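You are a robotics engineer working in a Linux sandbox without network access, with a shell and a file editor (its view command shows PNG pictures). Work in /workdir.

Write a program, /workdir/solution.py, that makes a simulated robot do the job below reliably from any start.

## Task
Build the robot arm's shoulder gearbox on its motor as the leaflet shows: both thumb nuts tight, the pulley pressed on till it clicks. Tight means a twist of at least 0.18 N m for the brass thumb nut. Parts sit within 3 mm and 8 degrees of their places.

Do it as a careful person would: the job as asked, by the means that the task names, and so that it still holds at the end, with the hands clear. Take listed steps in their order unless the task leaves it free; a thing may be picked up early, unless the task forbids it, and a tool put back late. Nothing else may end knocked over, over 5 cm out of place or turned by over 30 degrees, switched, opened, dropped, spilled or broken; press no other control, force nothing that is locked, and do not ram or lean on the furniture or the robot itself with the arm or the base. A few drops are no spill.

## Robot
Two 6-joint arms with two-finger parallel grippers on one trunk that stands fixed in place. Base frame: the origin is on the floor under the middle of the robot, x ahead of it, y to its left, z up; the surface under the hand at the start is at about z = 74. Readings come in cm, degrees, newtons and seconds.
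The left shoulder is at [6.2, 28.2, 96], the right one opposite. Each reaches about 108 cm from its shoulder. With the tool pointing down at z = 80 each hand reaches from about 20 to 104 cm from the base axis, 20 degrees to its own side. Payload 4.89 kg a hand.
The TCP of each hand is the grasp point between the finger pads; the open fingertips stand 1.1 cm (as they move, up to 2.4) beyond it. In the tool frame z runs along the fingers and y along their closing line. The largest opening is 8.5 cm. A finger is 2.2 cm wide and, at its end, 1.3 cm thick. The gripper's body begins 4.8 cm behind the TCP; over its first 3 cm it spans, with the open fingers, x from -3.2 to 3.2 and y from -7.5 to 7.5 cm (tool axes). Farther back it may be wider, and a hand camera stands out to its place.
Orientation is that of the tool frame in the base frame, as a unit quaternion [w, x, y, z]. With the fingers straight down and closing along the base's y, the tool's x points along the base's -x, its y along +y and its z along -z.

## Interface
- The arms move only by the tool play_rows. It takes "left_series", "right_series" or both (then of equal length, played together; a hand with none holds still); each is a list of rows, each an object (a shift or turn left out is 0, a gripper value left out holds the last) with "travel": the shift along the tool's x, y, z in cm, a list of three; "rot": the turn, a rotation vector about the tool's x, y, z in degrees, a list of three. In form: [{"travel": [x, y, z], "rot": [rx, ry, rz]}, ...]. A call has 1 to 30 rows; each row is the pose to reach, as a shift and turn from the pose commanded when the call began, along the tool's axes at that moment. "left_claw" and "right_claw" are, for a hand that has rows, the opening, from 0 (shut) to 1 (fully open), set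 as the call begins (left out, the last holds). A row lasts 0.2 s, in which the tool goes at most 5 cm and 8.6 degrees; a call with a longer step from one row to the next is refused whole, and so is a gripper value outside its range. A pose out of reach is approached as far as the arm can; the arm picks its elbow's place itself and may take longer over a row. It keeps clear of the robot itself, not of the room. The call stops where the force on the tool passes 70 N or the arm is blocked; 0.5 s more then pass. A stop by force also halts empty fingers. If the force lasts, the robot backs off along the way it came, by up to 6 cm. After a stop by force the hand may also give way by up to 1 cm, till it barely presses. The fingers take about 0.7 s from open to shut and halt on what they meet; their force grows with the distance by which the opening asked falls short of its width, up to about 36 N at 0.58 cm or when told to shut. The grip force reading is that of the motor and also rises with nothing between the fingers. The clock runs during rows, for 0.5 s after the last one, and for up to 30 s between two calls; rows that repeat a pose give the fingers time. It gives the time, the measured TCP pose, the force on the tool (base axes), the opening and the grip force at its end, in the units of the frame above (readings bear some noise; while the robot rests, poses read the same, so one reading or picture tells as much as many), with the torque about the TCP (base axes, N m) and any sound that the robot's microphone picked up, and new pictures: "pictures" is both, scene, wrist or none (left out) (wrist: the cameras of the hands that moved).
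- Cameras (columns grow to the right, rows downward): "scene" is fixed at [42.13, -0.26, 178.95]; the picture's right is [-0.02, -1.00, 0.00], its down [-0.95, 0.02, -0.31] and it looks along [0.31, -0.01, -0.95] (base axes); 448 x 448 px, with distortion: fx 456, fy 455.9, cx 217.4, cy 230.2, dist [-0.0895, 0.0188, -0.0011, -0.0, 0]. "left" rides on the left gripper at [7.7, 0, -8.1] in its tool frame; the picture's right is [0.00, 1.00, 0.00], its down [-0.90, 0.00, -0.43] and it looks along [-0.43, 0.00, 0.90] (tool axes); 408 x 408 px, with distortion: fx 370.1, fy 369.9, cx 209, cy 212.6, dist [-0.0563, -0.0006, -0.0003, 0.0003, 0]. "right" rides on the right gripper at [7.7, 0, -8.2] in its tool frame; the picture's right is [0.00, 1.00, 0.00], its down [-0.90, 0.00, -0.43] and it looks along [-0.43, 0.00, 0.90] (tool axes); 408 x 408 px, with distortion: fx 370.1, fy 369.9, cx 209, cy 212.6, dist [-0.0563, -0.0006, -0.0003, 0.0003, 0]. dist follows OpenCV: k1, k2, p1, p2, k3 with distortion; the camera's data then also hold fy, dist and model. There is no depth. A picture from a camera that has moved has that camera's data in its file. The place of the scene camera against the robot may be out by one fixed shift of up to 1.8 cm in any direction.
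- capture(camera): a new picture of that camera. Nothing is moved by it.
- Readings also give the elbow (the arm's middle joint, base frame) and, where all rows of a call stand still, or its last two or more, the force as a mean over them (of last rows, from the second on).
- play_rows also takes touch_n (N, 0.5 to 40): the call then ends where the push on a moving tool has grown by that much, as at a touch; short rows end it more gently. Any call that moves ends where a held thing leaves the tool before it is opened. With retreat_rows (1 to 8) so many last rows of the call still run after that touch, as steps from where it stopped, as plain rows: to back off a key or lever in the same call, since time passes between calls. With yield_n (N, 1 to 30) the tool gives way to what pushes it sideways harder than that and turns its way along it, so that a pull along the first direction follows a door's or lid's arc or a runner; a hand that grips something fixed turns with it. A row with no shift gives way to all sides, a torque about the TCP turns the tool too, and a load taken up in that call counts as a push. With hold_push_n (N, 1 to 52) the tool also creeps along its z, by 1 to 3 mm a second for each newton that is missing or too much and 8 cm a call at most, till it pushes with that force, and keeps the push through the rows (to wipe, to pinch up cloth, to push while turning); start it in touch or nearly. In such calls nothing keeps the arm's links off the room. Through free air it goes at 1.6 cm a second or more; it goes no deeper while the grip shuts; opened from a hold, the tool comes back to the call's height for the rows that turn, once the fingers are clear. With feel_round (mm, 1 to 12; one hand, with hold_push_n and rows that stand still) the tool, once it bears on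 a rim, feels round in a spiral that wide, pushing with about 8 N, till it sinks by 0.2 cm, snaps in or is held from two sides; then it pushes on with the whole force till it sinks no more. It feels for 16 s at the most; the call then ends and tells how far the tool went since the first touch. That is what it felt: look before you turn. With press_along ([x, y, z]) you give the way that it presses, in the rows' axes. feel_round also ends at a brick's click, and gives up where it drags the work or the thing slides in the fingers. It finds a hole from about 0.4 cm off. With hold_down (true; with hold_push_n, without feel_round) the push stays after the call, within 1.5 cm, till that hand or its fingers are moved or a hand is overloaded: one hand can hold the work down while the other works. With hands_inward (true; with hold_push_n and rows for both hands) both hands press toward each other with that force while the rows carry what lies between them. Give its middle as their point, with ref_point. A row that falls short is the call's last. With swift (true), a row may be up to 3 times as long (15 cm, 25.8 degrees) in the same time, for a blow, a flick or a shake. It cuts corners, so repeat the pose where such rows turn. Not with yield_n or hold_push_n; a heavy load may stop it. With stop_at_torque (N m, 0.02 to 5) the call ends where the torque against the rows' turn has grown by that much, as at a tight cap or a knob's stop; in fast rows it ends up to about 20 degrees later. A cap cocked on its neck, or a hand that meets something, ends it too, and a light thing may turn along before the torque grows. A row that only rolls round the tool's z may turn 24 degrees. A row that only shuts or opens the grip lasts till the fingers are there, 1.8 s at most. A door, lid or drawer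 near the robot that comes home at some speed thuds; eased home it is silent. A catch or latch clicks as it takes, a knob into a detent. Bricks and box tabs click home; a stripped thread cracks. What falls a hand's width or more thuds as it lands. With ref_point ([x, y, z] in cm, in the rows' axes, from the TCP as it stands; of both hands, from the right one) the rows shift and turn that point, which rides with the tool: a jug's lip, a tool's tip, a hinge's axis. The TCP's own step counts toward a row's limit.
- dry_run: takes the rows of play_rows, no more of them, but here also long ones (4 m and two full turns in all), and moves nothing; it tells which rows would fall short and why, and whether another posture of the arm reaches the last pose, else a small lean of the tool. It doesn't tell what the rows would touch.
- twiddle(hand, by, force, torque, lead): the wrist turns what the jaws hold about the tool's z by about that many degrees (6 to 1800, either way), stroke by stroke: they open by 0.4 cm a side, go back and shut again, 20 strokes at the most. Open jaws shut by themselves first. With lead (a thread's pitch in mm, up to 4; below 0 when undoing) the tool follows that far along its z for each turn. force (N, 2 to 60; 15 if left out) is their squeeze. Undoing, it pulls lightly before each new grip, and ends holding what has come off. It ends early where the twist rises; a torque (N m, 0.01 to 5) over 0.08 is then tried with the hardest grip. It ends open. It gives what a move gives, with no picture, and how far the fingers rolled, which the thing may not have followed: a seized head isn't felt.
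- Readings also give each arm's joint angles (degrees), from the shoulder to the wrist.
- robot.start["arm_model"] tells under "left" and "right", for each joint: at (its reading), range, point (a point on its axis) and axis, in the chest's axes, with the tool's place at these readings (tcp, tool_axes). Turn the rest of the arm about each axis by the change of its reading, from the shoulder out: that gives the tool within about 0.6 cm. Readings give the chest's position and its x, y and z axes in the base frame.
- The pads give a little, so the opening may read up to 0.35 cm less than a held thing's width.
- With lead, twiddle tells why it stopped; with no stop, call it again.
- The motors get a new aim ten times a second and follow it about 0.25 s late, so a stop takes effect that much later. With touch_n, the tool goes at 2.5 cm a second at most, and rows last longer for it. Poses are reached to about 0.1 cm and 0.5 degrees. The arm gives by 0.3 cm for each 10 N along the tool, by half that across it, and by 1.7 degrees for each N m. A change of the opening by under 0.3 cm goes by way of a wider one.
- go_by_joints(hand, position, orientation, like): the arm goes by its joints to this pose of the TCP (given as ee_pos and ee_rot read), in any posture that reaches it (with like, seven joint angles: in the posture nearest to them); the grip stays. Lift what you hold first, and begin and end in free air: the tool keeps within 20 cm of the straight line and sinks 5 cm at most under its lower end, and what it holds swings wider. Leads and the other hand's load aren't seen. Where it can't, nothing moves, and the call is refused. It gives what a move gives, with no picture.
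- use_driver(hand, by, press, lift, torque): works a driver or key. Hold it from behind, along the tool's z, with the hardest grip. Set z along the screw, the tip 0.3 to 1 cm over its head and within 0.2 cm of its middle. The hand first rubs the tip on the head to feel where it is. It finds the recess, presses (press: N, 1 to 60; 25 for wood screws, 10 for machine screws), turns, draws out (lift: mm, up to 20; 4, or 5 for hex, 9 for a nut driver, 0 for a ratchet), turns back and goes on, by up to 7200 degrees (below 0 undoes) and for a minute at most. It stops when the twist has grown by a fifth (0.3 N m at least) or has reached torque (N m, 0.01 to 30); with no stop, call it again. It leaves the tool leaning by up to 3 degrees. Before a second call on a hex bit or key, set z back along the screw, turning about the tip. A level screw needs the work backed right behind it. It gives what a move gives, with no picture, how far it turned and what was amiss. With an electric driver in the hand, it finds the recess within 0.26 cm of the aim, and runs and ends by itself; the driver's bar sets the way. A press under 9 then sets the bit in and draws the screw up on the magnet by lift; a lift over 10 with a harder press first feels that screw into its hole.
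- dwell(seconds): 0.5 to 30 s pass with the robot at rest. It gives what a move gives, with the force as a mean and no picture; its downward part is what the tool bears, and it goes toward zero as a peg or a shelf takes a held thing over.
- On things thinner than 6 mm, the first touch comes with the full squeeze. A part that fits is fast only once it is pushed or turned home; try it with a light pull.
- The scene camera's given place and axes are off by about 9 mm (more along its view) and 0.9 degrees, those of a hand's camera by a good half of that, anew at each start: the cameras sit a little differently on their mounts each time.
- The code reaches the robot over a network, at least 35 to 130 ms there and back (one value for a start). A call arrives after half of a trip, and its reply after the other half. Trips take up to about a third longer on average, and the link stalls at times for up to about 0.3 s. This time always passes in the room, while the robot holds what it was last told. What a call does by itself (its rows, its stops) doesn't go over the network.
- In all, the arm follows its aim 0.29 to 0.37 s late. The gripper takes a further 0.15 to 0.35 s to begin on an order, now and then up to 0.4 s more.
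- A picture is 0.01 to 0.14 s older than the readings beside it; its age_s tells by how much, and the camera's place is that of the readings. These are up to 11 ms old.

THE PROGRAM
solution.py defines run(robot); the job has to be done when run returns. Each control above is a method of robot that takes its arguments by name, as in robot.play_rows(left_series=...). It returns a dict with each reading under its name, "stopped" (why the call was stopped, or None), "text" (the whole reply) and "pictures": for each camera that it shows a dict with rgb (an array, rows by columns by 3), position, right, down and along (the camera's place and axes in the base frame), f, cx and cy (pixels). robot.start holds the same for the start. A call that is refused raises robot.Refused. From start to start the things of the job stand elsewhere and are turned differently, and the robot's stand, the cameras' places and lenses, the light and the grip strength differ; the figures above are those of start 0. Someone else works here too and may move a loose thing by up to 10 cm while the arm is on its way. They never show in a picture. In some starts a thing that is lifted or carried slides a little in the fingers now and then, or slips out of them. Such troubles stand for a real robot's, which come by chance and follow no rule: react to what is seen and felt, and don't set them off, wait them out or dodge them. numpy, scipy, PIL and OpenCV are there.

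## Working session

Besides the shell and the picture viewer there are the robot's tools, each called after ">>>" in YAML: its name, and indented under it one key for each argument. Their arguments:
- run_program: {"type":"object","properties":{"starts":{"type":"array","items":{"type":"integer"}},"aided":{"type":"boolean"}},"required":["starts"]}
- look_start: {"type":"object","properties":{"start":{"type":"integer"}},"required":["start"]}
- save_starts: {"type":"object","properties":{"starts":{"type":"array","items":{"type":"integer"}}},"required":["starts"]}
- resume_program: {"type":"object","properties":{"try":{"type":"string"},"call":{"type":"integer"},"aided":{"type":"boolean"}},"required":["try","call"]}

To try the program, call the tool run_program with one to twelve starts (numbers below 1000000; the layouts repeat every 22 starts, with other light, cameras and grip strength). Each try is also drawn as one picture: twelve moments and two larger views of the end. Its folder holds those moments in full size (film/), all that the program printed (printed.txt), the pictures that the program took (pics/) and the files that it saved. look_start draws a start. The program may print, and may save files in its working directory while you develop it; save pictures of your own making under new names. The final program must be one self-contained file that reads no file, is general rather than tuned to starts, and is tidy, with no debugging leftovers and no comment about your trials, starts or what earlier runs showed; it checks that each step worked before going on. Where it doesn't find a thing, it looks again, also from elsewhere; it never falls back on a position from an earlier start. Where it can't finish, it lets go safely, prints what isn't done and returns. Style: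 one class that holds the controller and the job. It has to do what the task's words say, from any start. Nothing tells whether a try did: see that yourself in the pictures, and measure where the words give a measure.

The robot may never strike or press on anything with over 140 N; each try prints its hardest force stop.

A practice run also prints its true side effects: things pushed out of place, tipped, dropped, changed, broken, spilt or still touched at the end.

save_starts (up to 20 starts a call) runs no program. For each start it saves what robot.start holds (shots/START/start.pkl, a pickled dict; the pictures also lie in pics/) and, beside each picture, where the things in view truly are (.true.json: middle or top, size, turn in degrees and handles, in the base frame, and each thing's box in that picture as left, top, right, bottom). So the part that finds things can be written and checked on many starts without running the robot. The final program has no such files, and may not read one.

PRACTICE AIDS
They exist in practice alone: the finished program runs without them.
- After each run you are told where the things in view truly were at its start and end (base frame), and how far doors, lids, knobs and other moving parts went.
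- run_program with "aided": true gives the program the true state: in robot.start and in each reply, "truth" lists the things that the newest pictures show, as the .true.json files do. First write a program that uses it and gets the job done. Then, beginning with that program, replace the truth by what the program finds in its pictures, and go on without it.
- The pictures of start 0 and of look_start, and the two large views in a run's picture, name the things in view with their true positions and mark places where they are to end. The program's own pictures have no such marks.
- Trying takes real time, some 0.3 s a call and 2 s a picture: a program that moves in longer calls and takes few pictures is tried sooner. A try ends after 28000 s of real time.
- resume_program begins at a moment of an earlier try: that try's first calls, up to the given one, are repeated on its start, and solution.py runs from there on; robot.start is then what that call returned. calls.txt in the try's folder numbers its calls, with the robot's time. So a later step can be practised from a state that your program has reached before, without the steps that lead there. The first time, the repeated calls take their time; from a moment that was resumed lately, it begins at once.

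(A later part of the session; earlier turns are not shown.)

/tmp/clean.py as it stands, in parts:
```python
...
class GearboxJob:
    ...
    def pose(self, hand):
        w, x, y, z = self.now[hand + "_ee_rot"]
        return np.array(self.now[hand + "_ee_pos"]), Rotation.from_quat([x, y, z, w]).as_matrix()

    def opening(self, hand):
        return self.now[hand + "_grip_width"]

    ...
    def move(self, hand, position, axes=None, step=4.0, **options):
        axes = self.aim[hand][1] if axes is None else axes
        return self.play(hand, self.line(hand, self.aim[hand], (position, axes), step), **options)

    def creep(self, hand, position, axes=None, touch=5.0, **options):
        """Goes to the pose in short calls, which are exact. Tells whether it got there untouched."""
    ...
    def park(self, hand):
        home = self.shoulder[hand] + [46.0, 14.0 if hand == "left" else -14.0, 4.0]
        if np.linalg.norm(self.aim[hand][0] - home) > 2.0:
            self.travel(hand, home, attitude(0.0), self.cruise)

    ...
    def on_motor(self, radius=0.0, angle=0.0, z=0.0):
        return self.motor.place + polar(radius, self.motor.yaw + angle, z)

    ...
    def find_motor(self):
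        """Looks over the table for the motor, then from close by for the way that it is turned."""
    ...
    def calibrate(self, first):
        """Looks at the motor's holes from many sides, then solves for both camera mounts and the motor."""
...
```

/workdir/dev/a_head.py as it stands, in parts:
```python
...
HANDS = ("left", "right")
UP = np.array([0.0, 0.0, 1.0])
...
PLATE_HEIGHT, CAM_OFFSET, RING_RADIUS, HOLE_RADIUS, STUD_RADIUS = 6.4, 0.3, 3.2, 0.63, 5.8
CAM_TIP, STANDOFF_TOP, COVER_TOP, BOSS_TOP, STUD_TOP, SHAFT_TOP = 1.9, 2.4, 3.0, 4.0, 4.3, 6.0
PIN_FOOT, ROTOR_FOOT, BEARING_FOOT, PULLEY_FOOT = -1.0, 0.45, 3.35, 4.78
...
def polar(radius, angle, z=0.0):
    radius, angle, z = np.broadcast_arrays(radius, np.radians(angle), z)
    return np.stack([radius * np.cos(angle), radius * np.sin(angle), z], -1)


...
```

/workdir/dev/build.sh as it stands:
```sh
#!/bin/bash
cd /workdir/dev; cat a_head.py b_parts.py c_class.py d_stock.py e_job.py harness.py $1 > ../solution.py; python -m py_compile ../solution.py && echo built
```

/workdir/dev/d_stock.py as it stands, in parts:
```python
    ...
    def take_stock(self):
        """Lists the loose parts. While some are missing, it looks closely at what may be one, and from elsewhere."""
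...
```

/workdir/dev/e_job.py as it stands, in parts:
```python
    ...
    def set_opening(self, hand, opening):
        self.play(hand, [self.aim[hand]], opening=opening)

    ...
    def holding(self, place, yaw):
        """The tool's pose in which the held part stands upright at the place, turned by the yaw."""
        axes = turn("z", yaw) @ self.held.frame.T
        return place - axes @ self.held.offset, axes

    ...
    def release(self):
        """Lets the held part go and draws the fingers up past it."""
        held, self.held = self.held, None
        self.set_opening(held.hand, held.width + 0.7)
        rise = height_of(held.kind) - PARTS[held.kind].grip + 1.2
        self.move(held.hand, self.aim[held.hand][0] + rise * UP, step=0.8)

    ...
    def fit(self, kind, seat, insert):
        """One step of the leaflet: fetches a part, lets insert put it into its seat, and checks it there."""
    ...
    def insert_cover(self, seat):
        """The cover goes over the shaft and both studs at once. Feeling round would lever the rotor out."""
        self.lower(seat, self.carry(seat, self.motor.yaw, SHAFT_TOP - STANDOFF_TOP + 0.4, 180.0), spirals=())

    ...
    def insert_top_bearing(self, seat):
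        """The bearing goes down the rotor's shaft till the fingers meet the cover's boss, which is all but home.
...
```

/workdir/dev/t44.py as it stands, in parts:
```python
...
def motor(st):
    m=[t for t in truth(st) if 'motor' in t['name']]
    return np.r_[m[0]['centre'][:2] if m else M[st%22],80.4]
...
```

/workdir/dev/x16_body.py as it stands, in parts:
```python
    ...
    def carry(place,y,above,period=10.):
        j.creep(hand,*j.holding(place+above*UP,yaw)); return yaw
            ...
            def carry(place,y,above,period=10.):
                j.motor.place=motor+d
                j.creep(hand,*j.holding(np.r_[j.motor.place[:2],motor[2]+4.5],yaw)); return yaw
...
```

View /workdir/runs/048_start321/film.png

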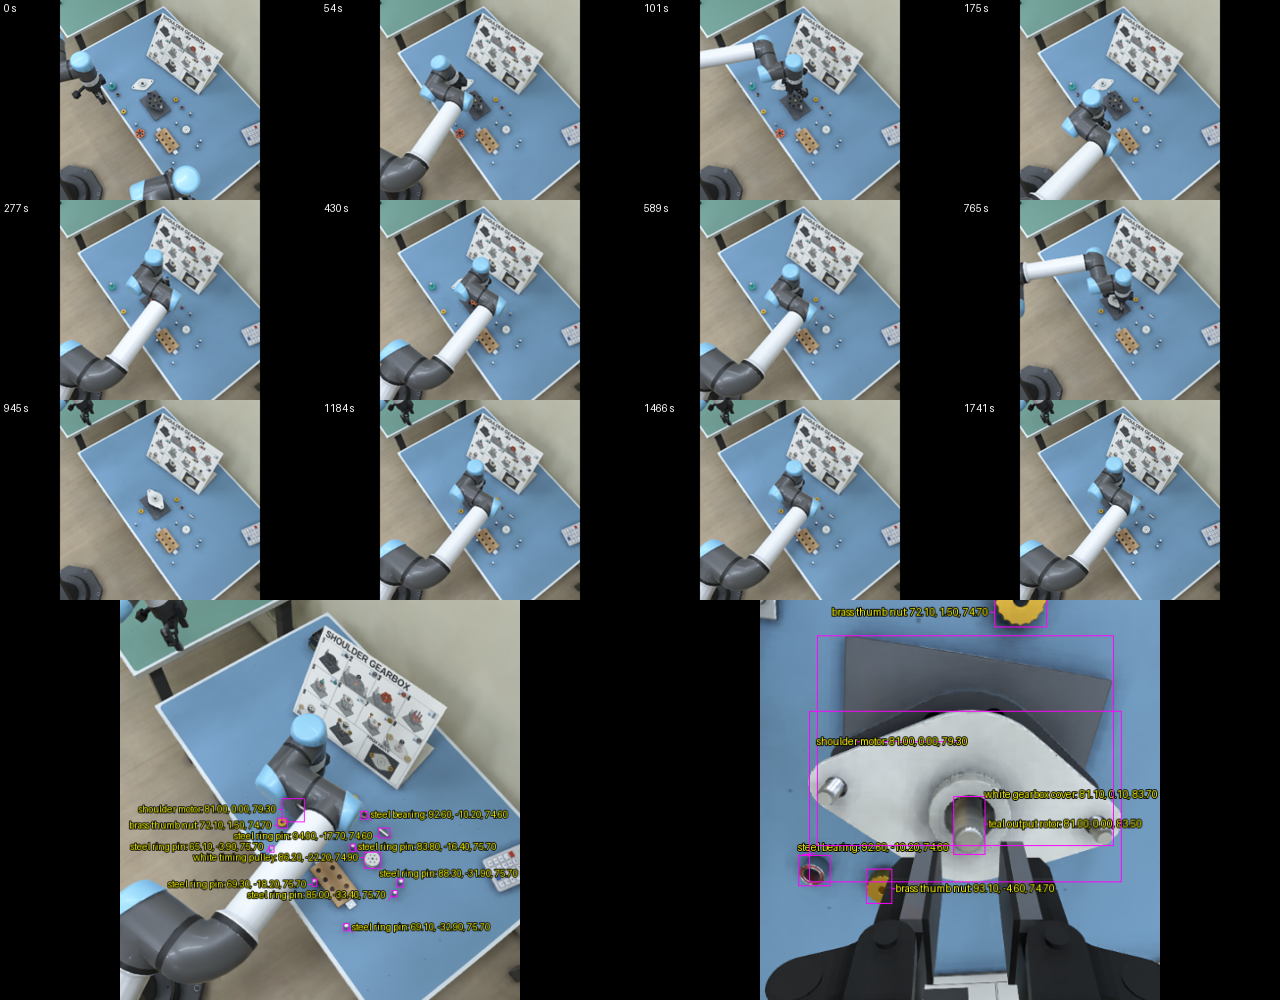

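```bash
cd /workdir/dev; cat > x17.py <<'E'
def experiment(j):
    rng=np.random.default_rng(int(j.robot.start['pictures']['scene']['rgb'].sum())%10000)
    def tell():
        print('   truth',[(t['name'].split()[-1],t.get('centre')) for t in j.now.get('truth',[]) if any(w in t['name'] for w in ('bearing','motor','rotor','cover')) and t['centre'][2]>78])
    insp=j.inspect
    def inspect(k,s):
        r=insp(k,s); tell(); return r
    j.inspect=inspect
    j.calibrate(j.find_motor()); j.take_stock(); cam=j.on_motor(CAM_OFFSET)
    j.fit("bearing", cam, j.insert_cam_bearing); j.fit("disc", cam, j.insert_disc)
    j.fit("rotor", j.on_motor(z=ROTOR_FOOT), j.insert_rotor)
    errs=[(rng.choice([-1,1])*rng.uniform(2,4),np.zeros(3)),(rng.choice([-1,1])*1.3,polar(0.15,rng.uniform(0,360)))]
    def cover(seat):
        dy,d=errs.pop(0) if errs else (0.,np.zeros(3)); print('COVER TRIAL',dy,d); y=j.motor.yaw; j.motor.yaw=y+dy
        try: j.insert_cover(seat+d)
        finally: j.motor.yaw=y
    j.fit("cover", j.on_motor(z=STANDOFF_TOP), cover)
    for angle in (0.0, 180.0): j.fit("nut", j.on_motor(STUD_RADIUS, angle, COVER_TOP), j.insert_nut)
    seat=j.on_motor(z=BEARING_FOOT); motor=j.motor.place.copy(); carry=j.carry; cur=Record(held=None,yaw=0)
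    def first(place,y,above,period=10.):
        cur.yaw=carry(place,y,above,period); cur.held=copy.copy(j.held); return cur.yaw
    j.carry=first; j.robot.verbose=False
    def top(s):
        j.robot.verbose=True
        try: j.insert_top_bearing(s)
        finally: j.robot.verbose=False
    j.fit("bearing",seat,top); j.fitted.pop()
    held,yaw=cur.held,cur.yaw; hand=held.hand; true=held.offset.copy()
    for trial,r in enumerate((.12,.16,.2,.25)):
        j.held=held; held.offset=true; pose=j.holding(np.r_[motor[:2],motor[2]+3.65],yaw); j.held=None
        j.move(hand,pose[0]+3*UP,pose[1],opening=2.9); j.set_opening(hand,2.9); j.creep(hand,*pose); j.set_opening(hand,0.0)
        held.width=j.opening(hand); j.held=held; print('regripped',held.width)
        if held.width<1.7: j.release(); break
        # up, and take it again at the usual depth while it rests on the rim is not possible: keep the deeper grip
        j.creep(hand,pose[0]+1.1*UP,pose[1]); held.offset=true-pose[1].T@UP*0.3
        d=polar(r,rng.uniform(0,360)); print('TRIAL',trial,d)
        def shifted(place,y,above,period=10.):
            j.motor.place=motor+d
            j.creep(hand,*j.holding(np.r_[j.motor.place[:2],motor[2]+4.4],yaw)); return yaw
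        j.carry=shifted
        try: top(seat)
        except Mishap as m: print('Trouble',m)
        j.motor.place=motor
        if j.held: j.release()
        seen=j.inspect('bearing',seat); print('RESULT',trial,bool(seen))
        if not seen: break
    for h in HANDS: j.park(h)
    print('DONE',j.now['time'],j.robot.n)
E
./build.sh x17.py
```

```text
built
```

>>> run_program:
  starts: [321,253,353,1074,240,318,1061,320,315,1039,120,243]
  aided: true

```text
start 321: the program ran to its end; ended at 414 s after 229 calls; force stops 0; side effects: gb cover is still touched; picture: runs/049_start321/film.png
truly, at the start (base frame, cm): steel bearing middle [92.6, -10.2, 74.6], turned 105.0 degrees; steel bearing middle [66.7, 18.3, 74.6], turned -109.0 degrees; orange lobed disc middle [64.2, -9.1, 74.6], turned -86.0 degrees; steel ring pin middle [69.1, -32.9, 75.7], turned -176.0 degrees; steel ring pin middle [88.3, -31.9, 75.7], turned -89.0 degrees; steel ring pin middle [93.7, -16.5, 75.7], turned 121.0 degrees; steel ring pin middle [83.8, -16.4, 75.7], turned 97.0 degrees; steel ring pin middle [69.3, -18.2, 75.7], turned 139.0 degrees; steel ring pin middle [65.1, -3.9, 75.7], turned 63.0 degrees; steel ring pin middle [85.0, -33.4, 75.7], turned 63.0 degrees; teal output rotor middle [66.7, 24.6, 76.8], turned -117.0 degrees; white gearbox cover middle [82.8, 15.7, 74.8], turned 166.0 degrees; brass thumb nut middle [63.7, 7.0, 74.7], turned 150.0 degrees; brass thumb nut middle [92.6, -4.3, 74.7], turned 167.0 degrees; white timing pulley middle [86.2, -22.2, 74.9], turned 81.0 degrees; shoulder motor middle [81.0, 0.0, 79.3], turned -90.0 degrees
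truly, at the end (base frame, cm): steel bearing middle [92.6, -10.2, 74.6], turned 105.0 degrees; steel ring pin middle [69.1, -32.9, 75.7], turned -176.0 degrees; steel ring pin middle [88.3, -31.9, 75.7], turned -89.0 degrees; steel ring pin middle [93.7, -16.5, 75.7], turned 121.0 degrees; steel ring pin middle [83.8, -16.4, 75.7], turned 97.0 degrees; steel ring pin middle [69.3, -18.2, 75.7], turned 139.0 degrees; steel ring pin middle [65.1, -3.9, 75.7], turned 63.0 degrees; steel ring pin middle [85.0, -33.4, 75.7], turned 63.0 degrees; teal output rotor middle [81.0, 0.0, 83.5], turned -150.0 degrees; white gearbox cover middle [80.9, 0.0, 83.7], turned 90.0 degrees; brass thumb nut middle [63.7, 7.0, 74.7], turned 150.0 degrees; brass thumb nut middle [92.6, -4.3, 74.7], turned 167.0 degrees; white timing pulley middle [86.2, -22.2, 74.9], turned 81.0 degrees; shoulder motor middle [81.0, 0.0, 79.3], turned -90.0 degrees; leaflet middle [110.3, 13.2, 87.3], turned -77.0 degrees
Trouble: the cover did not go into its seat.

start 253: the program ran to its end; ended at 522 s after 293 calls; force stops 0; side effects: gb cover is still touched; picture: runs/049_start253/film.png
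truly, at the start (base frame, cm): steel bearing middle [69.1, -1.3, 74.6], turned 132.0 degrees; steel bearing middle [92.7, 35.6, 74.6], turned -33.0 degrees; orange lobed disc middle [68.0, 25.0, 74.6], turned -165.0 degrees; steel ring pin middle [99.6, -10.0, 75.7], turned 142.0 degrees; steel ring pin middle [69.7, 17.4, 75.7], turned -87.0 degrees; steel ring pin middle [69.7, 6.7, 75.7], turned 8.0 degrees; steel ring pin middle [79.6, -3.4, 75.7], turned 145.0 degrees; steel ring pin middle [95.4, 14.7, 75.7], turned -19.0 degrees; steel ring pin middle [72.0, 13.5, 75.7], turned -101.0 degrees; steel ring pin middle [80.3, -14.1, 75.7], turned 81.0 degrees; teal output rotor middle [69.4, 38.2, 76.8], turned -39.0 degrees; white gearbox cover middle [81.5, 31.9, 74.8], turned 173.0 degrees; brass thumb nut middle [65.2, 3.2, 74.7], turned -90.0 degrees; brass thumb nut middle [88.8, -9.6, 74.7], turned 118.0 degrees; white timing pulley middle [92.3, 1.8, 74.9], turned 133.0 degrees; shoulder motor middle [81.0, 10.0, 79.3], turned -90.0 degrees
truly, at the end (base frame, cm): steel bearing middle [69.1, -1.3, 74.6], turned 132.0 degrees; steel ring pin middle [99.6, -10.0, 75.7], turned 142.0 degrees; steel ring pin middle [69.7, 17.4, 75.7], turned -87.0 degrees; steel ring pin middle [69.7, 6.7, 75.7], turned 8.0 degrees; steel ring pin middle [79.6, -3.4, 75.7], turned 145.0 degrees; steel ring pin middle [95.4, 14.7, 75.7], turned -19.0 degrees; steel ring pin middle [72.0, 13.5, 75.7], turned -101.0 degrees; steel ring pin middle [80.3, -14.1, 75.7], turned 81.0 degrees; white gearbox cover middle [81.1, 10.1, 83.7], turned 90.0 degrees; brass thumb nut middle [65.2, 3.2, 74.7], turned -90.0 degrees; brass thumb nut middle [88.8, -9.6, 74.7], turned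 118.0 degrees; white timing pulley middle [92.3, 1.8, 74.9], turned 133.0 degrees; shoulder motor middle [81.0, 10.0, 79.3], turned -90.0 degrees; leaflet middle [109.8, 18.7, 87.3], turned -84.0 degrees
Trouble: the fingers missed the bearing.
Trouble: the cover did not go into its seat.
Trouble: the cover did not go into its seat.

start 353: the program ran to its end; ended at 521 s after 292 calls; force stops 0; side effects: gb cover is still touched; picture: runs/049_start353/film.png
truly, at the start (base frame, cm): steel bearing middle [90.7, 24.0, 74.6], turned -66.0 degrees; steel bearing middle [66.4, -6.9, 74.6], turned -164.0 degrees; orange lobed disc middle [95.0, 13.7, 74.6], turned -56.0 degrees; steel ring pin middle [93.0, -15.7, 75.7], turned -38.0 degrees; steel ring pin middle [89.8, -20.8, 75.7], turned 92.0 degrees; steel ring pin middle [78.4, -34.3, 75.7], turned 5.0 degrees; steel ring pin middle [81.2, -12.1, 75.7], turned 175.0 degrees; steel ring pin middle [98.0, 0.1, 75.7], turned -87.0 degrees; steel ring pin middle [85.6, -13.7, 75.7], turned -79.0 degrees; steel ring pin middle [74.1, -31.5, 74.6], turned -2.0 degrees; teal output rotor middle [64.4, 8.5, 76.8], turned 11.0 degrees; white gearbox cover middle [86.3, 35.8, 74.8], turned -6.0 degrees; brass thumb nut middle [69.4, 1.1, 74.7], turned -44.0 degrees; brass thumb nut middle [98.1, -25.8, 74.7], turned -136.0 degrees; white timing pulley middle [93.5, -9.8, 74.9], turned 111.0 degrees; shoulder motor middle [81.0, 0.0, 79.3], turned -90.0 degrees
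truly, at the end (base frame, cm): steel ring pin middle [93.0, -15.7, 75.7], turned -38.0 degrees; steel ring pin middle [89.8, -20.8, 75.7], turned 92.0 degrees; steel ring pin middle [78.4, -34.3, 75.7], turned 5.0 degrees; steel ring pin middle [81.2, -12.1, 75.7], turned 175.0 degrees; steel ring pin middle [98.0, 0.1, 75.7], turned -87.0 degrees; steel ring pin middle [85.6, -13.7, 75.7], turned -79.0 degrees; steel ring pin middle [74.1, -31.5, 74.6], turned -2.0 degrees; white gearbox cover middle [81.0, -0.1, 83.7], turned -90.0 degrees; brass thumb nut middle [69.4, 1.1, 74.7], turned -44.0 degrees; brass thumb nut middle [98.1, -25.8, 74.7], turned -136.0 degrees; white timing pulley middle [93.5, -9.8, 74.9], turned 111.0 degrees; shoulder motor middle [81.0, 0.0, 79.3], turned -90.0 degrees; leaflet middle [113.9, 0.1, 87.3], turned -97.0 degrees
Trouble: the fingers missed the disc.
Trouble: the cover did not go into its seat.
Trouble: the cover slid in the fingers.

start 1074: the program ran to its end; ended at 415 s after 229 calls; force stops 0; side effects: gb cover is still touched; picture: runs/049_start1074/film.png
truly, at the start (base frame, cm): steel bearing middle [82.8, -11.0, 74.6], turned 77.0 degrees; steel bearing middle [70.2, 14.5, 74.6], turned -158.0 degrees; orange lobed disc middle [78.7, 15.0, 74.6], turned 25.0 degrees; steel ring pin middle [93.5, -8.9, 75.7], turned -176.0 degrees; steel ring pin middle [68.5, 0.0, 75.7], turned -82.0 degrees; steel ring pin middle [92.6, -16.1, 75.7], turned 6.0 degrees; steel ring pin middle [84.3, -18.7, 75.7], turned 100.0 degrees; steel ring pin middle [65.9, -18.4, 75.7], turned 40.0 degrees; steel ring pin middle [64.0, -12.6, 75.7], turned 41.0 degrees; steel ring pin middle [66.2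, 8.6, 75.7], turned -39.0 degrees; teal output rotor middle [64.8, 14.2, 76.8], turned -90.0 degrees; white gearbox cover middle [79.2, 29.5, 74.8], turned -19.0 degrees; brass thumb nut middle [67.1, -5.0, 74.7], turned -60.0 degrees; brass thumb nut middle [67.1, -24.0, 74.7], turned 62.0 degrees; white timing pulley middle [95.1, -25.1, 74.9], turned 158.0 degrees; shoulder motor middle [81.0, 0.0, 79.3], turned -90.0 degrees
truly, at the end (base frame, cm): steel bearing middle [82.8, -11.0, 74.6], turned 77.0 degrees; steel ring pin middle [93.5, -8.9, 75.7], turned -176.0 degrees; steel ring pin middle [68.5, 0.0, 75.7], turned -82.0 degrees; steel ring pin middle [92.6, -16.1, 75.7], turned 6.0 degrees; steel ring pin middle [84.3, -18.7, 75.7], turned 100.0 degrees; steel ring pin middle [65.9, -18.4, 75.7], turned 40.0 degrees; steel ring pin middle [64.0, -12.6, 75.7], turned 41.0 degrees; steel ring pin middle [66.2, 8.6, 75.7], turned -39.0 degrees; white gearbox cover middle [80.9, 0.0, 83.7], turned -90.0 degrees; brass thumb nut middle [67.1, -5.0, 74.7], turned -60.0 degrees; brass thumb nut middle [67.1, -24.0, 74.7], turned 62.0 degrees; white timing pulley middle [95.1, -25.1, 74.9], turned 158.0 degrees; shoulder motor middle [81.0, 0.0, 79.3], turned -90.0 degrees; leaflet middle [111.0, -8.6, 87.3], turned -91.0 degrees
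Trouble: the cover did not go into its seat.

start 240: the program ran to its end; ended at 470 s after 269 calls; force stops 0; side effects: gb cover is still touched; picture: runs/049_start240/film.png
truly, at the start (base frame, cm): steel bearing middle [86.9, 29.7, 74.6], turned 4.0 degrees; steel bearing middle [81.0, 22.8, 74.6], turned 106.0 degrees; orange lobed disc middle [74.5, 30.5, 74.6], turned 176.0 degrees; steel ring pin middle [70.0, 4.5, 75.7], turned -93.0 degrees; steel ring pin middle [92.4, -1.3, 75.7], turned -119.0 degrees; steel ring pin middle [79.0, -25.1, 75.7], turned 101.0 degrees; steel ring pin middle [96.8, -13.4, 75.7], turned 125.0 degrees; steel ring pin middle [83.4, -12.2, 75.7], turned -108.0 degrees; steel ring pin middle [85.6, -15.4, 75.7], turned 51.0 degrees; steel ring pin middle [70.1, -4.1, 75.7], turned -9.0 degrees; teal output rotor middle [86.8, 23.7, 76.8], turned 164.0 degrees; white gearbox cover middle [88.0, 44.8, 74.8], turned -105.0 degrees; brass thumb nut middle [71.5, 17.1, 74.7], turned 100.0 degrees; brass thumb nut middle [91.7, -8.8, 74.7], turned -86.0 degrees; white timing pulley middle [94.5, -22.4, 74.9], turned 13.0 degrees
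truly, at the end (base frame, cm): steel bearing middle [86.9, 29.7, 74.6], turned 4.0 degrees; orange lobed disc middle [86.0, 9.7, 81.0], turned 90.0 degrees; steel ring pin middle [70.0, 4.5, 75.7], turned -93.0 degrees; steel ring pin middle [92.4, -1.3, 75.7], turned -119.0 degrees; steel ring pin middle [79.0, -25.1, 75.7], turned 101.0 degrees; steel ring pin middle [96.8, -13.4, 75.7], turned 125.0 degrees; steel ring pin middle [83.4, -12.2, 75.7], turned -108.0 degrees; steel ring pin middle [85.6, -15.4, 75.7], turned 51.0 degrees; steel ring pin middle [70.1, -4.1, 75.7], turned -9.0 degrees; white gearbox cover middle [86.1, 10.0, 83.7], turned -90.0 degrees; brass thumb nut middle [71.5, 17.1, 74.7], turned 100.0 degrees; brass thumb nut middle [91.7, -8.8, 74.7], turned -86.0 degrees; white timing pulley middle [94.5, -22.4, 74.9], turned 13.0 degrees; shoulder motor middle [86.0, 10.0, 79.3], turned -90.0 degrees; leaflet middle [118.2, 5.2, 87.3], turned -96.0 degrees
Trouble: the cover slid in the fingers.
Trouble: the cover did not go into its seat.

start 318: the program ran to its end; ended at 478 s after 267 calls; force stops 0; side effects: gb cover is still touched; picture: runs/049_start318/film.png
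truly, at the start (base frame, cm): steel bearing middle [77.3, -1.7, 74.6], turned -5.0 degrees; steel bearing middle [73.9, 23.8, 74.6], turned 93.0 degrees; orange lobed disc middle [72.7, 15.1, 74.6], turned 48.0 degrees; steel ring pin middle [87.5, -10.1, 75.7], turned 28.0 degrees; steel ring pin middle [69.6, -4.0, 75.7], turned 22.0 degrees; steel ring pin middle [99.7, -16.4, 75.7], turned -94.0 degrees; steel ring pin middle [73.5, 6.0, 75.7], turned 112.0 degrees; steel ring pin middle [73.9, -6.7, 75.7], turned -106.0 degrees; steel ring pin middle [75.7, -26.7, 75.7], turned 160.0 degrees; steel ring pin middle [71.9, -0.2, 75.7], turned 68.0 degrees; teal output rotor middle [83.3, 26.9, 76.8], turned 45.0 degrees; white gearbox cover middle [93.5, 38.5, 74.8], turned 168.0 degrees; brass thumb nut middle [96.6, 12.0, 74.7], turned 169.0 degrees; brass thumb nut middle [69.9, -15.3, 74.7], turned 154.0 degrees; white timing pulley middle [90.4, -29.7, 74.9], turned -62.0 degrees
truly, at the end (base frame, cm): steel bearing middle [77.3, -1.7, 74.6], turned -5.0 degrees; steel ring pin middle [87.5, -10.1, 75.7], turned 28.0 degrees; steel ring pin middle [69.6, -4.0, 75.7], turned 22.0 degrees; steel ring pin middle [99.7, -16.4, 75.7], turned -94.0 degrees; steel ring pin middle [73.5, 6.0, 75.7], turned 112.0 degrees; steel ring pin middle [73.9, -6.7, 75.7], turned -106.0 degrees; steel ring pin middle [75.7, -26.7, 75.7], turned 160.0 degrees; steel ring pin middle [71.9, -0.2, 75.7], turned 68.0 degrees; white gearbox cover middle [86.0, 5.0, 83.7], turned 90.0 degrees; brass thumb nut middle [96.6, 12.0, 74.7], turned 169.0 degrees; brass thumb nut middle [69.9, -15.3, 74.7], turned 154.0 degrees; white timing pulley middle [90.4, -29.7, 74.9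], turned -62.0 degrees; shoulder motor middle [86.0, 5.0, 79.3], turned -90.0 degrees; leaflet middle [117.5, 2.5, 87.3], turned -85.0 degrees
Trouble: the cover did not go into its seat.
Trouble: the cover slipped out of the fingers.

start 1061: the program ran to its end; ended at 525 s after 276 calls; force stops 0; side effects: gb cover is still touched; picture: runs/049_start1061/film.png
truly, at the start (base frame, cm): steel bearing middle [79.0, -11.5, 74.6], turned -4.0 degrees; steel bearing middle [91.3, -11.0, 74.6], turned -155.0 degrees; orange lobed disc middle [70.7, 31.0, 74.6], turned 28.0 degrees; steel ring pin middle [87.5, -19.9, 75.7], turned 91.0 degrees; steel ring pin middle [71.9, 5.5, 75.7], turned -161.0 degrees; steel ring pin middle [65.3, -4.4, 75.7], turned -68.0 degrees; steel ring pin middle [66.8, -33.2, 75.7], turned -104.0 degrees; steel ring pin middle [68.1, 1.0, 75.7], turned 151.0 degrees; steel ring pin middle [72.8, -4.2, 75.7], turned -139.0 degrees; steel ring pin middle [95.5, -5.1, 75.7], turned 125.0 degrees; teal output rotor middle [79.7, 15.7, 76.8], turned -18.0 degrees; white gearbox cover middle [91.3, 19.2, 74.8], turned -120.0 degrees; brass thumb nut middle [89.4, -28.3, 74.7], turned -157.0 degrees; brass thumb nut middle [70.0, 13.1, 74.7], turned 102.0 degrees; white timing pulley middle [61.8, -11.2, 74.9], turned -20.0 degrees; shoulder motor middle [81.0, 0.0, 79.3], turned -90.0 degrees
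truly, at the end (base frame, cm): steel bearing middle [79.0, -11.5, 74.6], turned -4.0 degrees; orange lobed disc middle [81.0, -0.3, 81.0], turned -30.0 degrees; steel ring pin middle [87.5, -19.9, 75.7], turned 91.0 degrees; steel ring pin middle [71.9, 5.5, 75.7], turned -161.0 degrees; steel ring pin middle [65.3, -4.4, 75.7], turned -68.0 degrees; steel ring pin middle [66.8, -33.2, 75.7], turned -104.0 degrees; steel ring pin middle [68.1, 1.0, 75.7], turned 151.0 degrees; steel ring pin middle [72.8, -4.2, 75.7], turned -139.0 degrees; steel ring pin middle [95.5, -5.1, 75.7], turned 125.0 degrees; teal output rotor middle [81.0, 0.0, 83.5], turned -30.0 degrees; white gearbox cover middle [81.1, 0.0, 83.7], turned -90.0 degrees; brass thumb nut middle [89.4, -28.3, 74.7], turned -157.0 degrees; brass thumb nut middle [70.0, 13.1, 74.7], turned 102.0 degrees; white timing pulley middle [61.8, -11.2, 74.9], turned -20.0 degrees; shoulder motor middle [81.0, 0.0, 79.3], turned -90.0 degrees; leaflet middle [112.5, -7.1, 87.3], turned -97.0 degrees
Trouble: the cover did not go into its seat.
Trouble: the cover did not go into its seat.

start 320: the program ran to its end; ended at 659 s after 354 calls; force stops 0; side effects: gb cover is still touched; picture: runs/049_start320/film.png
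truly, at the start (base frame, cm): steel bearing middle [67.1, 19.9, 74.6], turned 163.0 degrees; steel bearing middle [71.9, 20.0, 74.6], turned -148.0 degrees; orange lobed disc middle [77.1, 47.8, 74.6], turned 39.0 degrees; steel ring pin middle [97.4, 3.6, 75.7], turned 96.0 degrees; steel ring pin middle [92.5, 5.6, 75.7], turned 17.0 degrees; steel ring pin middle [72.2, 11.5, 75.7], turned 56.0 degrees; steel ring pin middle [88.3, -3.2, 75.7], turned 167.0 degrees; steel ring pin middle [65.3, -0.3, 75.7], turned 152.0 degrees; steel ring pin middle [68.2, 24.4, 75.7], turned 123.0 degrees; steel ring pin middle [75.4, -16.5, 74.6], turned -169.0 degrees; teal output rotor middle [73.4, 33.2, 76.8], turned -8.0 degrees; white gearbox cover middle [87.8, 41.4, 74.8], turned -103.0 degrees; brass thumb nut middle [66.8, -13.6, 74.7], turned -8.0 degrees; brass thumb nut middle [82.5, -17.5, 74.7], turned 87.0 degrees; white timing pulley middle [92.4, 19.2, 74.9], turned 18.0 degrees; shoulder motor middle [81.0, 15.0, 79.3], turned -90.0 degrees
truly, at the end (base frame, cm): steel bearing middle [71.9, 20.0, 74.6], turned -148.0 degrees; orange lobed disc middle [81.0, 14.7, 81.0], turned -31.0 degrees; steel ring pin middle [97.4, 3.6, 75.7], turned 96.0 degrees; steel ring pin middle [92.5, 5.6, 75.7], turned 17.0 degrees; steel ring pin middle [72.2, 11.5, 75.7], turned 56.0 degrees; steel ring pin middle [88.3, -3.2, 75.7], turned 167.0 degrees; steel ring pin middle [65.3, -0.3, 75.7], turned 152.0 degrees; steel ring pin middle [68.2, 24.4, 75.7], turned 123.0 degrees; steel ring pin middle [75.4, -16.5, 74.6], turned -169.0 degrees; teal output rotor middle [81.0, 15.0, 83.5], turned -32.0 degrees; white gearbox cover middle [81.0, 15.1, 83.7], turned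 -90.0 degrees; brass thumb nut middle [66.8, -13.6, 74.7], turned -8.0 degrees; brass thumb nut middle [82.5, -17.5, 74.7], turned 87.0 degrees; white timing pulley middle [92.4, 19.2, 74.9], turned 18.0 degrees; shoulder motor middle [81.0, 15.0, 79.3], turned -90.0 degrees; leaflet middle [114.2, 18.5, 87.3], turned -76.0 degrees
Trouble: the fingers missed the rotor.
Trouble: the cover did not go into its seat.
Trouble: the cover did not go into its seat.
Trouble: the cover slipped out of the fingers.

start 315: the program ran to its end; ended at 469 s after 269 calls; force stops 0; side effects: gb cover is still touched; picture: runs/049_start315/film.png
truly, at the start (base frame, cm): steel bearing middle [72.4, 19.6, 74.6], turned 160.0 degrees; steel bearing middle [74.2, 29.6, 74.6], turned -142.0 degrees; orange lobed disc middle [81.5, 39.0, 74.6], turned -14.0 degrees; steel ring pin middle [86.5, -10.8, 75.7], turned -62.0 degrees; steel ring pin middle [72.3, -17.3, 75.7], turned -48.0 degrees; steel ring pin middle [78.5, 22.2, 75.7], turned 13.0 degrees; steel ring pin middle [68.9, -10.3, 75.7], turned -156.0 degrees; steel ring pin middle [85.4, -3.9, 75.7], turned 77.0 degrees; steel ring pin middle [86.6, 25.0, 75.7], turned 21.0 degrees; steel ring pin middle [82.2, 25.8, 75.7], turned -175.0 degrees; teal output rotor middle [70.9, 9.3, 76.8], turned -93.0 degrees; white gearbox cover middle [106.7, 37.1, 74.8], turned -9.0 degrees; brass thumb nut middle [72.6, 2.0, 74.7], turned 82.0 degrees; brass thumb nut middle [99.7, 5.4, 74.7], turned 114.0 degrees; white timing pulley middle [100.2, -7.8, 74.9], turned 168.0 degrees; shoulder motor middle [86.0, 10.0, 79.3], turned -90.0 degrees
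truly, at the end (base frame, cm): steel bearing middle [72.4, 19.6, 74.6], turned 160.0 degrees; steel ring pin middle [86.5, -10.8, 75.7], turned -62.0 degrees; steel ring pin middle [72.3, -17.3, 75.7], turned -48.0 degrees; steel ring pin middle [78.5, 22.2, 75.7], turned 13.0 degrees; steel ring pin middle [68.9, -10.3, 75.7], turned -156.0 degrees; steel ring pin middle [85.4, -3.9, 75.7], turned 77.0 degrees; white gearbox cover middle [86.0, 10.0, 83.7], turned -90.0 degrees; brass thumb nut middle [72.6, 2.0, 74.7], turned 82.0 degrees; brass thumb nut middle [99.7, 5.4, 74.7], turned 114.0 degrees; white timing pulley middle [100.2, -7.8, 74.9], turned 168.0 degrees; shoulder motor middle [86.0, 10.0, 79.3], turned -90.0 degrees; leaflet middle [119.1, 5.4, 87.3], turned -76.0 degrees
Trouble: the cover slid in the fingers.
Trouble: the cover did not go into its seat.

start 1039: the program ran to its end; ended at 476 s after 248 calls; force stops 0; side effects: gb cover is still touched; picture: runs/049_start1039/film.png
truly, at the start (base frame, cm): steel bearing middle [79.0, -11.5, 74.6], turned -4.0 degrees; steel bearing middle [91.3, -11.0, 74.6], turned -155.0 degrees; orange lobed disc middle [70.7, 31.0, 74.6], turned 28.0 degrees; steel ring pin middle [87.5, -19.9, 75.7], turned 91.0 degrees; steel ring pin middle [71.9, 5.5, 75.7], turned -161.0 degrees; steel ring pin middle [65.3, -4.4, 75.7], turned -68.0 degrees; steel ring pin middle [66.8, -33.2, 75.7], turned -104.0 degrees; steel ring pin middle [68.1, 1.0, 75.7], turned 151.0 degrees; steel ring pin middle [72.8, -4.2, 75.7], turned -139.0 degrees; steel ring pin middle [95.5, -5.1, 75.7], turned 125.0 degrees; teal output rotor middle [79.7, 15.7, 76.8], turned -18.0 degrees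; white gearbox cover middle [91.3, 19.2, 74.8], turned -120.0 degrees; brass thumb nut middle [89.4, -28.3, 74.7], turned -157.0 degrees; brass thumb nut middle [70.0, 13.1, 74.7], turned 102.0 degrees; white timing pulley middle [61.8, -11.2, 74.9], turned -20.0 degrees; shoulder motor middle [81.0, 0.0, 79.3], turned -90.0 degrees
truly, at the end (base frame, cm): steel bearing middle [79.0, -11.5, 74.6], turned -4.0 degrees; orange lobed disc middle [81.0, -0.3, 81.0], turned -31.0 degrees; steel ring pin middle [87.5, -19.9, 75.7], turned 91.0 degrees; steel ring pin middle [71.9, 5.5, 75.7], turned -161.0 degrees; steel ring pin middle [65.3, -4.4, 75.7], turned -68.0 degrees; steel ring pin middle [66.8, -33.2, 75.7], turned -104.0 degrees; steel ring pin middle [68.1, 1.0, 75.7], turned 151.0 degrees; steel ring pin middle [72.8, -4.2, 75.7], turned -139.0 degrees; steel ring pin middle [95.5, -5.1, 75.7], turned 125.0 degrees; teal output rotor middle [81.0, 0.0, 83.5], turned -31.0 degrees; white gearbox cover middle [81.1, 0.0, 83.7], turned -90.0 degrees; brass thumb nut middle [89.4, -28.3, 74.7], turned -157.0 degrees; brass thumb nut middle [70.0, 13.1, 74.7], turned 102.0 degrees; white timing pulley middle [61.8, -11.2, 74.9], turned -20.0 degrees; shoulder motor middle [81.0, 0.0, 79.3], turned -90.0 degrees; leaflet middle [112.5, -7.1, 87.3], turned -97.0 degrees
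Trouble: the cover did not go into its seat.

start 120: the program ran to its end; ended at 456 s after 252 calls; force stops 0; side effects: gb cover is still touched; picture: runs/049_start120/film.png
truly, at the start (base frame, cm): steel bearing middle [77.3, -1.7, 74.6], turned -5.0 degrees; steel bearing middle [73.9, 23.8, 74.6], turned 93.0 degrees; orange lobed disc middle [72.7, 15.1, 74.6], turned 48.0 degrees; steel ring pin middle [87.5, -10.1, 75.7], turned 28.0 degrees; steel ring pin middle [69.6, -4.0, 75.7], turned 22.0 degrees; steel ring pin middle [99.7, -16.4, 75.7], turned -94.0 degrees; steel ring pin middle [73.5, 6.0, 75.7], turned 112.0 degrees; steel ring pin middle [73.9, -6.7, 75.7], turned -106.0 degrees; steel ring pin middle [75.7, -26.7, 75.7], turned 160.0 degrees; steel ring pin middle [71.9, -0.2, 75.7], turned 68.0 degrees; teal output rotor middle [83.3, 26.9, 76.8], turned 45.0 degrees; white gearbox cover middle [93.5, 38.5, 74.8], turned 168.0 degrees; brass thumb nut middle [96.6, 12.0, 74.7], turned 169.0 degrees; brass thumb nut middle [69.9, -15.3, 74.7], turned 154.0 degrees; white timing pulley middle [90.4, -29.7, 74.9], turned -62.0 degrees; shoulder motor middle [86.0, 5.0, 79.3], turned -90.0 degrees
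truly, at the end (base frame, cm): steel bearing middle [77.3, -1.7, 74.6], turned -5.0 degrees; orange lobed disc middle [86.1, 4.8, 81.0], turned -29.0 degrees; steel ring pin middle [87.5, -10.1, 75.7], turned 28.0 degrees; steel ring pin middle [69.6, -4.0, 75.7], turned 22.0 degrees; steel ring pin middle [99.7, -16.4, 75.7], turned -94.0 degrees; steel ring pin middle [73.5, 6.0, 75.7], turned 112.0 degrees; steel ring pin middle [73.9, -6.7, 75.7], turned -106.0 degrees; steel ring pin middle [75.7, -26.7, 75.7], turned 160.0 degrees; steel ring pin middle [71.9, -0.2, 75.7], turned 68.0 degrees; white gearbox cover middle [86.0, 4.9, 83.7], turned 90.0 degrees; brass thumb nut middle [96.6, 12.0, 74.7], turned 169.0 degrees; brass thumb nut middle [69.9, -15.3, 74.7], turned 154.0 degrees; white timing pulley middle [90.4, -29.7, 74.9], turned -62.0 degrees; shoulder motor middle [86.0, 5.0, 79.3], turned -90.0 degrees; leaflet middle [117.5, 2.5, 87.3], turned -85.0 degrees
Trouble: the cover did not go into its seat.
Trouble: the cover did not go into its seat.

start 243: the program ran to its end; ended at 513 s after 276 calls; force stops 0; side effects: gb cover is still touched; picture: runs/049_start243/film.png
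truly, at the start (base frame, cm): steel bearing middle [90.7, 24.0, 74.6], turned -66.0 degrees; steel bearing middle [66.4, -6.9, 74.6], turned -164.0 degrees; orange lobed disc middle [95.0, 13.7, 74.6], turned -56.0 degrees; steel ring pin middle [93.0, -15.7, 75.7], turned -38.0 degrees; steel ring pin middle [89.8, -20.8, 75.7], turned 92.0 degrees; steel ring pin middle [78.4, -34.3, 75.7], turned 5.0 degrees; steel ring pin middle [81.2, -12.1, 75.7], turned 175.0 degrees; steel ring pin middle [98.0, 0.1, 75.7], turned -87.0 degrees; steel ring pin middle [85.6, -13.7, 75.7], turned -79.0 degrees; steel ring pin middle [74.1, -31.5, 74.6], turned -2.0 degrees; teal output rotor middle [64.4, 8.5, 76.8], turned 11.0 degrees; white gearbox cover middle [86.3, 35.8, 74.8], turned -6.0 degrees; brass thumb nut middle [69.4, 1.1, 74.7], turned -44.0 degrees; brass thumb nut middle [98.1, -25.8, 74.7], turned -136.0 degrees; white timing pulley middle [93.5, -9.8, 74.9], turned 111.0 degrees
truly, at the end (base frame, cm): steel ring pin middle [93.0, -15.7, 75.7], turned -38.0 degrees; steel ring pin middle [89.8, -20.8, 75.7], turned 92.0 degrees; steel ring pin middle [78.4, -34.3, 75.7], turned 5.0 degrees; steel ring pin middle [81.2, -12.1, 75.7], turned 175.0 degrees; steel ring pin middle [98.0, 0.1, 75.7], turned -87.0 degrees; steel ring pin middle [85.6, -13.7, 75.7], turned -79.0 degrees; steel ring pin middle [74.1, -31.5, 74.6], turned -2.0 degrees; white gearbox cover middle [81.0, -0.1, 83.7], turned -90.0 degrees; brass thumb nut middle [69.4, 1.1, 74.7], turned -44.0 degrees; brass thumb nut middle [98.1, -25.8, 74.7], turned -136.0 degrees; white timing pulley middle [93.5, -9.8, 74.9], turned 111.0 degrees; shoulder motor middle [81.0, 0.0,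 79.3], turned -90.0 degrees; leaflet middle [113.9, 0.1, 87.3], turned -97.0 degrees
Trouble: the cover did not go into its seat.
Trouble: the cover did not go into its seat.
```

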